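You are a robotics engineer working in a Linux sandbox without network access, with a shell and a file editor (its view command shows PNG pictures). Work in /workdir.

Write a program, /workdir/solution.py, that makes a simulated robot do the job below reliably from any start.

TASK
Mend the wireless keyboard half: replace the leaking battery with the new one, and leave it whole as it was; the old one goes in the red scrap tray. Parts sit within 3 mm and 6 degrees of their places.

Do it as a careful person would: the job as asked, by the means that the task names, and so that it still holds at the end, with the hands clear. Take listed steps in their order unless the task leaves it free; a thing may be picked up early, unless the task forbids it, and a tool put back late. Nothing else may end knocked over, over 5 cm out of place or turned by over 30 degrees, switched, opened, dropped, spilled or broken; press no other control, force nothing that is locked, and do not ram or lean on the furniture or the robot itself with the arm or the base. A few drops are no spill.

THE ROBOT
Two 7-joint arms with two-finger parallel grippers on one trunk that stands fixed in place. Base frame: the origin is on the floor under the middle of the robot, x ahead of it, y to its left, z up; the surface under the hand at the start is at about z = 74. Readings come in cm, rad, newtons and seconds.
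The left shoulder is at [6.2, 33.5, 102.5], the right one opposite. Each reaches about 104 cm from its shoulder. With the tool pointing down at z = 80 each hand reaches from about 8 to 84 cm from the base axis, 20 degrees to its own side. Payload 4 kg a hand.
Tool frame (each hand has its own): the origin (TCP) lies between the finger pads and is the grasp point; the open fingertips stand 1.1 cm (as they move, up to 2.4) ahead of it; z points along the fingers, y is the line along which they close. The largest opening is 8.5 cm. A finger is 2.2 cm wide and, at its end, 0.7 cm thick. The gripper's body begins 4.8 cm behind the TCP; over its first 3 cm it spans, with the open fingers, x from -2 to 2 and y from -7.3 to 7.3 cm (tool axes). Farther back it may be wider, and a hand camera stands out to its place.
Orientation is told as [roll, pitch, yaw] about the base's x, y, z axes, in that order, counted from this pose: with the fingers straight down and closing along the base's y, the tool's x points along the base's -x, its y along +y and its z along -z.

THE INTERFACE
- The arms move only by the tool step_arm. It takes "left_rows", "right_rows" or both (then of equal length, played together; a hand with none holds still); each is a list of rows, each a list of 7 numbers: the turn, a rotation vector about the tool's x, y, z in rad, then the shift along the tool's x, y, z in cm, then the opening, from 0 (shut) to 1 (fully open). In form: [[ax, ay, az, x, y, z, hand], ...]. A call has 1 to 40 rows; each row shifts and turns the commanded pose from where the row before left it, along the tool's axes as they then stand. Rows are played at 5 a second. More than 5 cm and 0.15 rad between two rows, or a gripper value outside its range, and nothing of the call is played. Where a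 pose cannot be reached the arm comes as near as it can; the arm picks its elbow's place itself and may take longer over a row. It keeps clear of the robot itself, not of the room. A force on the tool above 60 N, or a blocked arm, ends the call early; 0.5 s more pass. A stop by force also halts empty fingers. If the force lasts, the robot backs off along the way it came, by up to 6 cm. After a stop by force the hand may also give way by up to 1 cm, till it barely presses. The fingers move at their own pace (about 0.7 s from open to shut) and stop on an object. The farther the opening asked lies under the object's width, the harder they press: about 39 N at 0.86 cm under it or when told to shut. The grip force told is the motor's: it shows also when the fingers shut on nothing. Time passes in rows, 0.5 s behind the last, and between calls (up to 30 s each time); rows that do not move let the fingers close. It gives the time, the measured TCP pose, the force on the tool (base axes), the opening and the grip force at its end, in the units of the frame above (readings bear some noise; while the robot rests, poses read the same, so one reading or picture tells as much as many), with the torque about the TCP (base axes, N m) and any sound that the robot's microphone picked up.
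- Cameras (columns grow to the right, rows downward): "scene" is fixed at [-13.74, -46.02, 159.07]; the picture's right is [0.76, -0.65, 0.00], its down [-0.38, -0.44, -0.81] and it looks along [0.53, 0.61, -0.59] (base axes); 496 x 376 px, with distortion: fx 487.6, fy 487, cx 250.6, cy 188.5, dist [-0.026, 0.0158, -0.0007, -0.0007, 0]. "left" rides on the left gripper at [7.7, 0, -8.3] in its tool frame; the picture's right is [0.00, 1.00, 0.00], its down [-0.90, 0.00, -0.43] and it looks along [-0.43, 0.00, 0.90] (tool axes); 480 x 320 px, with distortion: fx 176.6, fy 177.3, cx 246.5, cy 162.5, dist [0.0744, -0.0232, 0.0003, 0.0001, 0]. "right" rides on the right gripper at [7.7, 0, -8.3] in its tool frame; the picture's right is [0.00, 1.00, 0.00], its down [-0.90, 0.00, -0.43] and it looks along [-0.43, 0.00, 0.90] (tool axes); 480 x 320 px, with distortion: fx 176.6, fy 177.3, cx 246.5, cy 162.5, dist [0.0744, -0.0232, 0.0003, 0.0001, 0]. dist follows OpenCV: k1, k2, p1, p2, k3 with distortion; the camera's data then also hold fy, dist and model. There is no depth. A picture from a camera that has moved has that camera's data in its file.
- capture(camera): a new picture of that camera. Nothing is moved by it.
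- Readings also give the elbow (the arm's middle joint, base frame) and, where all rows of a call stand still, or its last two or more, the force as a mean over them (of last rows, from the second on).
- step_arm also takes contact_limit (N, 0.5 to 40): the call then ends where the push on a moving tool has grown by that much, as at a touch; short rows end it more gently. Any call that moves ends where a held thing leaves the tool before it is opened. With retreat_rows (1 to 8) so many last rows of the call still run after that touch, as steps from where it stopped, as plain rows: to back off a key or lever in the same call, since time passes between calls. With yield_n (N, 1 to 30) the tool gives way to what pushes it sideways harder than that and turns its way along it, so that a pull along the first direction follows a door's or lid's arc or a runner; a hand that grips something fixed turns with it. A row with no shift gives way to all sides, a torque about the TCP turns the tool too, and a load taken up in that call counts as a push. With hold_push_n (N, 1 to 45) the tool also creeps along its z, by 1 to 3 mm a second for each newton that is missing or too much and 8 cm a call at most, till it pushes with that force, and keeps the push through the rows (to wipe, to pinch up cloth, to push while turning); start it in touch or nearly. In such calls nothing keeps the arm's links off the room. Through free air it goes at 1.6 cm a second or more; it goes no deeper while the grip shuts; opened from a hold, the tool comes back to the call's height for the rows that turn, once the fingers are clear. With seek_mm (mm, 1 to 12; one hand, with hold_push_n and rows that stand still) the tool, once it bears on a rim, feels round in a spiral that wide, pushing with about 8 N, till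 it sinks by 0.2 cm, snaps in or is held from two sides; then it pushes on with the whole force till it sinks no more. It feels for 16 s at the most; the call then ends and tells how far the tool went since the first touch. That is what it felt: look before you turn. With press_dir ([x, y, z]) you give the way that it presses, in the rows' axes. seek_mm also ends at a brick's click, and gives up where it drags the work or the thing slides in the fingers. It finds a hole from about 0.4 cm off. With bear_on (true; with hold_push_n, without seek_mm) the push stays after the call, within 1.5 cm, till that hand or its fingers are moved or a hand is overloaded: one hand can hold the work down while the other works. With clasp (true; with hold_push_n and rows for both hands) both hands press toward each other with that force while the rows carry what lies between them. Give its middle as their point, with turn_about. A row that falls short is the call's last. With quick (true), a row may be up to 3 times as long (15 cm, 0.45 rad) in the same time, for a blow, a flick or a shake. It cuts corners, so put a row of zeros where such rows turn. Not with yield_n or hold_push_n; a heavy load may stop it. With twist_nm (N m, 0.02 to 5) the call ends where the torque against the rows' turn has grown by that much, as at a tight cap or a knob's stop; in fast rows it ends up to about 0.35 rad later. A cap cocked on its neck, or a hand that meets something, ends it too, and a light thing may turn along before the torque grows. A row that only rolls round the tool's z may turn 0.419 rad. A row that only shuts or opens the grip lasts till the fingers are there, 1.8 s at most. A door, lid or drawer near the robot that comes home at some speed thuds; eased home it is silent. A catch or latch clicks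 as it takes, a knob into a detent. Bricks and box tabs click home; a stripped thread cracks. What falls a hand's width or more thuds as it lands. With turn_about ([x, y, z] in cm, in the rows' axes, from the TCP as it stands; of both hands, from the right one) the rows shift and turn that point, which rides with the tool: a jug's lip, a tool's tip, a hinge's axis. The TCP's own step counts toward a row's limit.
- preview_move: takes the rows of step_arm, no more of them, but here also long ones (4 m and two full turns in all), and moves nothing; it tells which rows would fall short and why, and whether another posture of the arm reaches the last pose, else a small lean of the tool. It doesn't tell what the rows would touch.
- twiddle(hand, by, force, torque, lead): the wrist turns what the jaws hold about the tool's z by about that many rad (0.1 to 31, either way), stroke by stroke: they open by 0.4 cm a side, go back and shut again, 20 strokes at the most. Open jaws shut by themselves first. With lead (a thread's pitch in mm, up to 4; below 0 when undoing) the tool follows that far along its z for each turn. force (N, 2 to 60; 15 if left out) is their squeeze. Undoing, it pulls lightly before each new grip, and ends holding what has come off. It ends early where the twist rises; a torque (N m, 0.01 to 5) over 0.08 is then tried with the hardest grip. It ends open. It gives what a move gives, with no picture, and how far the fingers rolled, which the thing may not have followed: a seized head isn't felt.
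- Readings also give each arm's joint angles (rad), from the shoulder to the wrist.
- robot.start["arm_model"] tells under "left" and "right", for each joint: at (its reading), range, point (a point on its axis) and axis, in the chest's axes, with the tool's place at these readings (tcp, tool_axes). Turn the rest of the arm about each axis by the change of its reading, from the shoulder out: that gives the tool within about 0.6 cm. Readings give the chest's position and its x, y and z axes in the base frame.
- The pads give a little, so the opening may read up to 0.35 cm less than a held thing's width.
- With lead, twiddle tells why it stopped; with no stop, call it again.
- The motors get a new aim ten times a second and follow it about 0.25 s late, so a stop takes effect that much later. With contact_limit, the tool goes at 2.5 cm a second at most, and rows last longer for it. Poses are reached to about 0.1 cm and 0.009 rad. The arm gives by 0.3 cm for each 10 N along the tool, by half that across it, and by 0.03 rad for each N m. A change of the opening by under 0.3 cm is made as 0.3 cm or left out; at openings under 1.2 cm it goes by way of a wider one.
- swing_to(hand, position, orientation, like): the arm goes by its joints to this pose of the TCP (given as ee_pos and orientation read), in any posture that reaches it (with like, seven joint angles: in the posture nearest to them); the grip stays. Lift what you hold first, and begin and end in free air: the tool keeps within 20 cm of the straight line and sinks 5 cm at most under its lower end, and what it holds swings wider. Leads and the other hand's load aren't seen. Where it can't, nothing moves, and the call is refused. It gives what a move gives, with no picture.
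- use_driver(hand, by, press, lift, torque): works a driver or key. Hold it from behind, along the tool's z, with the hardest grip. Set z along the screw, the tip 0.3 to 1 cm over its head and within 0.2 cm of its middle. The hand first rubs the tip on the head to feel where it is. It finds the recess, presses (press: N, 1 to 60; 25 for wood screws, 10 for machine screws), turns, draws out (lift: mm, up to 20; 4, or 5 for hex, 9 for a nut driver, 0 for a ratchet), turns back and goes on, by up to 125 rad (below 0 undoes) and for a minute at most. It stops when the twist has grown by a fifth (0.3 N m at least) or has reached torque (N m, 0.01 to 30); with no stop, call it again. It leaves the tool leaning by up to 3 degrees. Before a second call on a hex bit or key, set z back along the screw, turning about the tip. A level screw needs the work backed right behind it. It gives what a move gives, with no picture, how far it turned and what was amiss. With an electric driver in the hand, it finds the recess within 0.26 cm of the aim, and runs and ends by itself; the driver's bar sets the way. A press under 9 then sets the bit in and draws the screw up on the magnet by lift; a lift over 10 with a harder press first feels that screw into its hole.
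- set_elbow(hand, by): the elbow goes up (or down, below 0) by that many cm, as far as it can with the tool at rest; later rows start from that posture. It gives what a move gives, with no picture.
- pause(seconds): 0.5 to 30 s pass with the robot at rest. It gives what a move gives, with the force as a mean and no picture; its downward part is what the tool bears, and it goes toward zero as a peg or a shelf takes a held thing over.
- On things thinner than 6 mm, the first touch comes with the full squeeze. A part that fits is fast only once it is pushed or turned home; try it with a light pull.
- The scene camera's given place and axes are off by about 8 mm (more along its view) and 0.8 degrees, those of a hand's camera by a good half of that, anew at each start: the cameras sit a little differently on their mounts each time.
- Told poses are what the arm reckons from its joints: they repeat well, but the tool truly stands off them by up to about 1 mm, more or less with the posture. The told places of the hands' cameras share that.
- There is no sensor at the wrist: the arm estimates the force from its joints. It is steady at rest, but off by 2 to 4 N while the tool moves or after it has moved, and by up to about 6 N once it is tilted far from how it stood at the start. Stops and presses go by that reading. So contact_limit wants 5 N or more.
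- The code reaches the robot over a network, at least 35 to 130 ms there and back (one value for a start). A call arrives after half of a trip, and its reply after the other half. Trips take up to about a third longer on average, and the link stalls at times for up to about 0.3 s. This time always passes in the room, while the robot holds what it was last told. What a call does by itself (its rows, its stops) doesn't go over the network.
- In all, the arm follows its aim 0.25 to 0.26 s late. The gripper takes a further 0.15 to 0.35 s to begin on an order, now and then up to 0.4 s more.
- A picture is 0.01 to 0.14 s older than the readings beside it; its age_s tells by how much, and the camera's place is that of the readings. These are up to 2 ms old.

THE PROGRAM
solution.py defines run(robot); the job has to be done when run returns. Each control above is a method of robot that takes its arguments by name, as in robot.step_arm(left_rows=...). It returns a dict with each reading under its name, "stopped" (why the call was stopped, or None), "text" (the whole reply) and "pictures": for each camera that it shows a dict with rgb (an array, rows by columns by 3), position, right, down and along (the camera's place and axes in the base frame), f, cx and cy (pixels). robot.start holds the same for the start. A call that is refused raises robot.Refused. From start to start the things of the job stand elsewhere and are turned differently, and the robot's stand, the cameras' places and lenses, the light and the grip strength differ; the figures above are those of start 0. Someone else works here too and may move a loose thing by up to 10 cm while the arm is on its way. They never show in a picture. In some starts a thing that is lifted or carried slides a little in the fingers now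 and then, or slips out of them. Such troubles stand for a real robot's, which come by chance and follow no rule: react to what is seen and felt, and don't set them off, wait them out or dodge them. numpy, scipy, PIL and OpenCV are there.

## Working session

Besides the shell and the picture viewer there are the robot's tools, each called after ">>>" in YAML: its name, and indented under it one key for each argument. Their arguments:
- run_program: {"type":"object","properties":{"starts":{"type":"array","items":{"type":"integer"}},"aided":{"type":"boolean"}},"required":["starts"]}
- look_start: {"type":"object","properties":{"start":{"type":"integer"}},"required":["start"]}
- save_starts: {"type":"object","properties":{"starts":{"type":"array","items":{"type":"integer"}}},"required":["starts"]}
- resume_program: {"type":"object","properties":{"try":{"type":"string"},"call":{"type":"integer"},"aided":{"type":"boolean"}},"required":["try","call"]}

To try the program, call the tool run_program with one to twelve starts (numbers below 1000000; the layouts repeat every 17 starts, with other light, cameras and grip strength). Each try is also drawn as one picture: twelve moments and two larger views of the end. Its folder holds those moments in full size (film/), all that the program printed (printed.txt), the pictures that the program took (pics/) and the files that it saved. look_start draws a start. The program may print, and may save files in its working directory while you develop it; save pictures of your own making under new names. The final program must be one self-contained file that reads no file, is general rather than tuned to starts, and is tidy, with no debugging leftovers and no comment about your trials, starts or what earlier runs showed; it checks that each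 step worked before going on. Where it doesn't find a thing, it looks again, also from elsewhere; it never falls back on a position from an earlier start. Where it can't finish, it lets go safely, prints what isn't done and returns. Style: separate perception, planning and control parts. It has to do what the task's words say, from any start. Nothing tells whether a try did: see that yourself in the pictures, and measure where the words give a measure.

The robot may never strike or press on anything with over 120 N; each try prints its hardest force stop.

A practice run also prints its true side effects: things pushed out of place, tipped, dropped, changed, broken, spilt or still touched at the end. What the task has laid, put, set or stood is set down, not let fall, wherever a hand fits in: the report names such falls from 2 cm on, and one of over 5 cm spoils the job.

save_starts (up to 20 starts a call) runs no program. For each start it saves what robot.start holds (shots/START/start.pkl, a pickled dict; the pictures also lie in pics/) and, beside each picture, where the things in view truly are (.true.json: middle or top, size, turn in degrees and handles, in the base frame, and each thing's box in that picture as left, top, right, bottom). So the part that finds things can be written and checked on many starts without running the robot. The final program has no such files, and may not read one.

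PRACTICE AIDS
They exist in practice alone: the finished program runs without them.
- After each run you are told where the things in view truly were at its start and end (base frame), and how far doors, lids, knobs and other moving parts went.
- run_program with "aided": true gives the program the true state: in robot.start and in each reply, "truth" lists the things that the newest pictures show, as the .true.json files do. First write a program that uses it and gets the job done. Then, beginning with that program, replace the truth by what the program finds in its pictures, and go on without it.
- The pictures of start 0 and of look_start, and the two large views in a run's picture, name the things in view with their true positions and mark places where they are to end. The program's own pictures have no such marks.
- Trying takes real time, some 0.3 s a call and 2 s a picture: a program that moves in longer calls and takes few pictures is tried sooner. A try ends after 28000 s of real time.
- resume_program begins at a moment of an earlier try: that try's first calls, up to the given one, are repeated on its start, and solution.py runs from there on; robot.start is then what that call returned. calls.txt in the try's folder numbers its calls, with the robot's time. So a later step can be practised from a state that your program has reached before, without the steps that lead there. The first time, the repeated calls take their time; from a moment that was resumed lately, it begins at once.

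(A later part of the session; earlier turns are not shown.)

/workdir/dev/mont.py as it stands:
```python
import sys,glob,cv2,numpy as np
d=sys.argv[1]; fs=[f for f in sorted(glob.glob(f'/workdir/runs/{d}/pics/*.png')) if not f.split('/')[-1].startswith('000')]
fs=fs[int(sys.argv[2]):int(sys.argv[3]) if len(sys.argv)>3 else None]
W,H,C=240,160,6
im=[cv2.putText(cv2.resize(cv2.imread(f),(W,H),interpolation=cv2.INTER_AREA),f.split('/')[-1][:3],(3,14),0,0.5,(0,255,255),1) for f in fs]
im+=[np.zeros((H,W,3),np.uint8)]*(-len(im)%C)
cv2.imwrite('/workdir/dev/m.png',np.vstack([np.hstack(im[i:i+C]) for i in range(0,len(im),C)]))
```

View /workdir/dev/m.png

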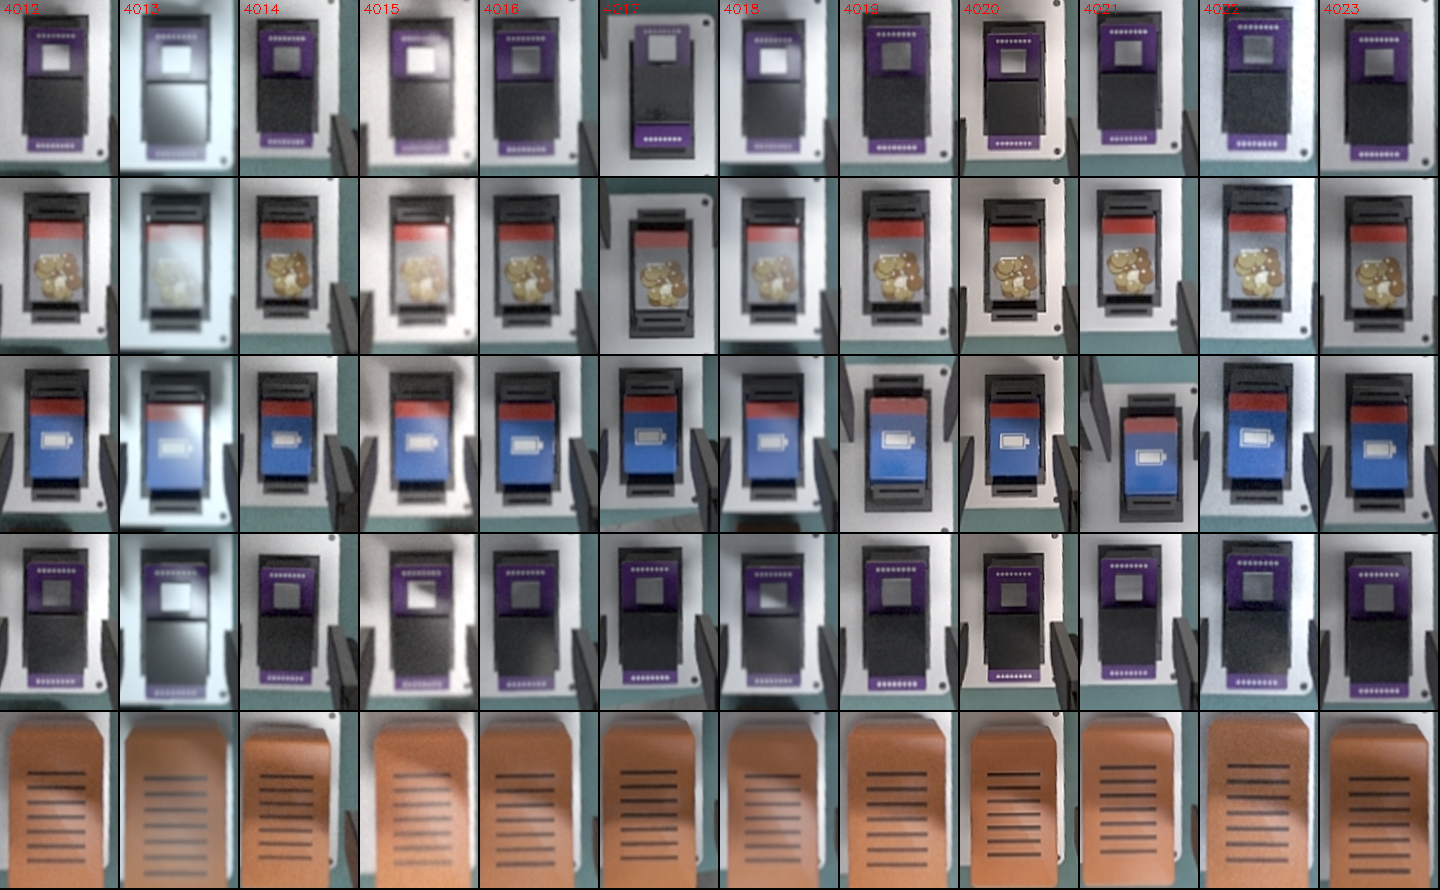

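```bash
cd /workdir; python3 dev/mont.py 051_start4014 30; awk '{print $4}' runs/051_start4014/calls.txt | sort | uniq -c
```

```text
     52 capture
     21 set_elbow
    176 step_arm
      2 swing_to
```

View /workdir/dev/m.png

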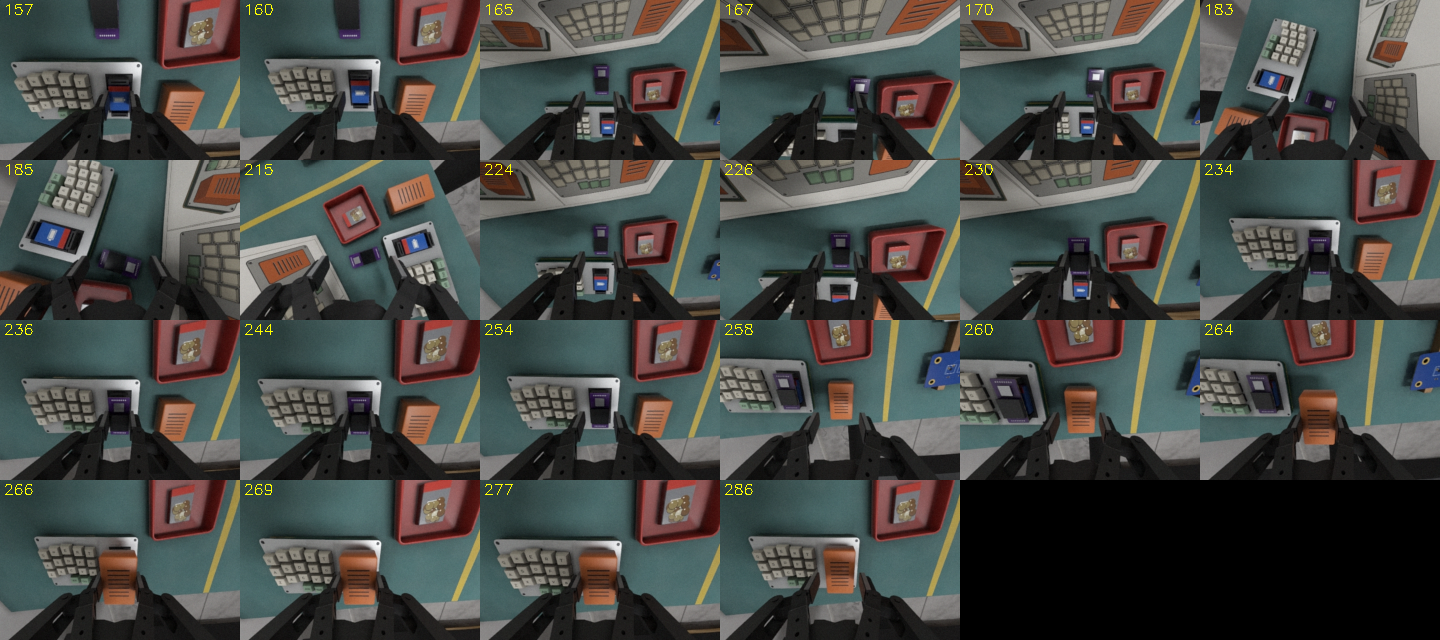

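View /workdir/runs/051_start4014/film.png

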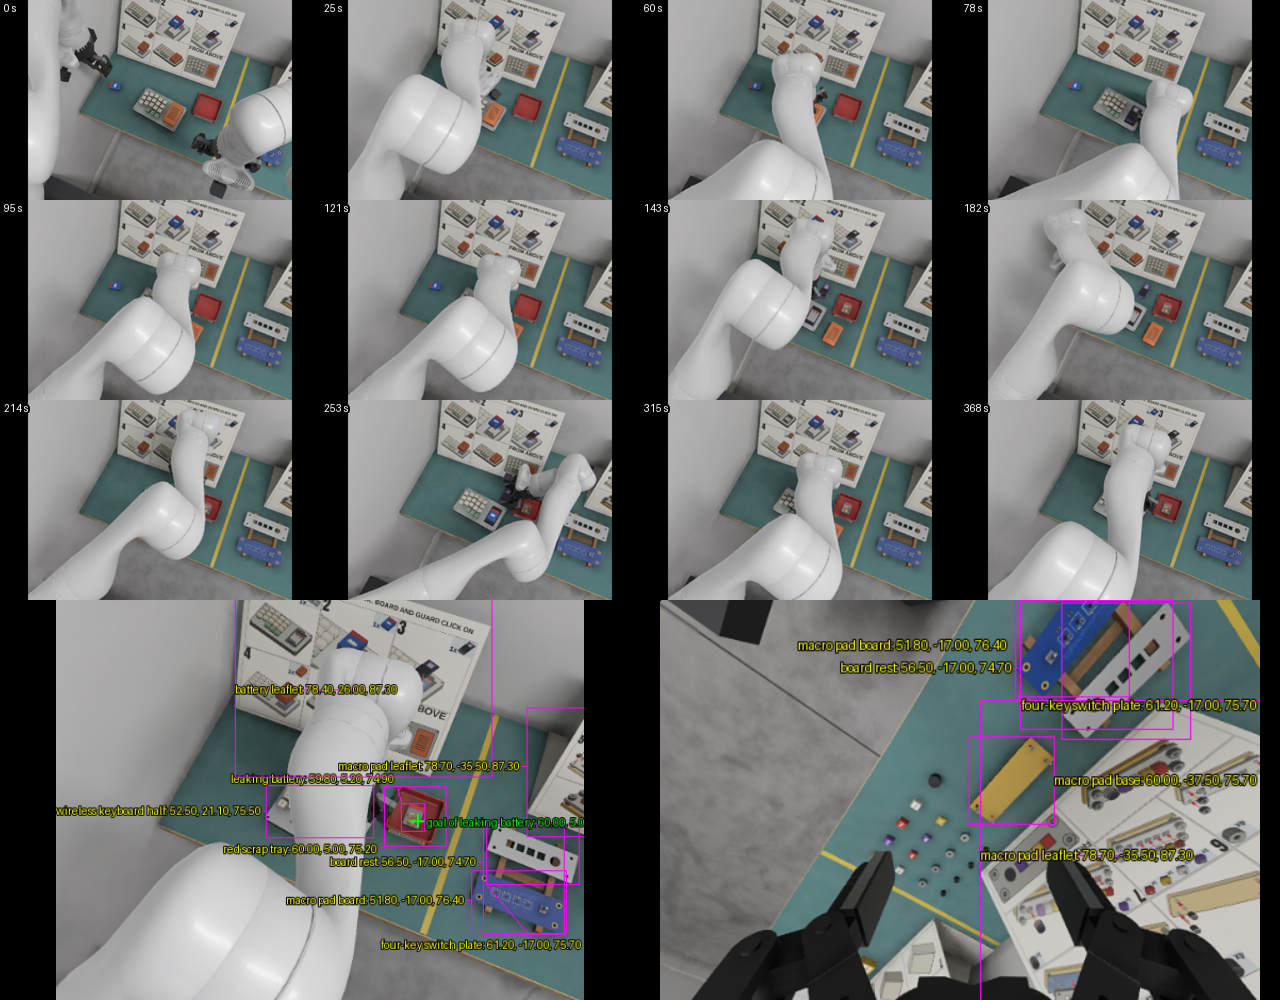

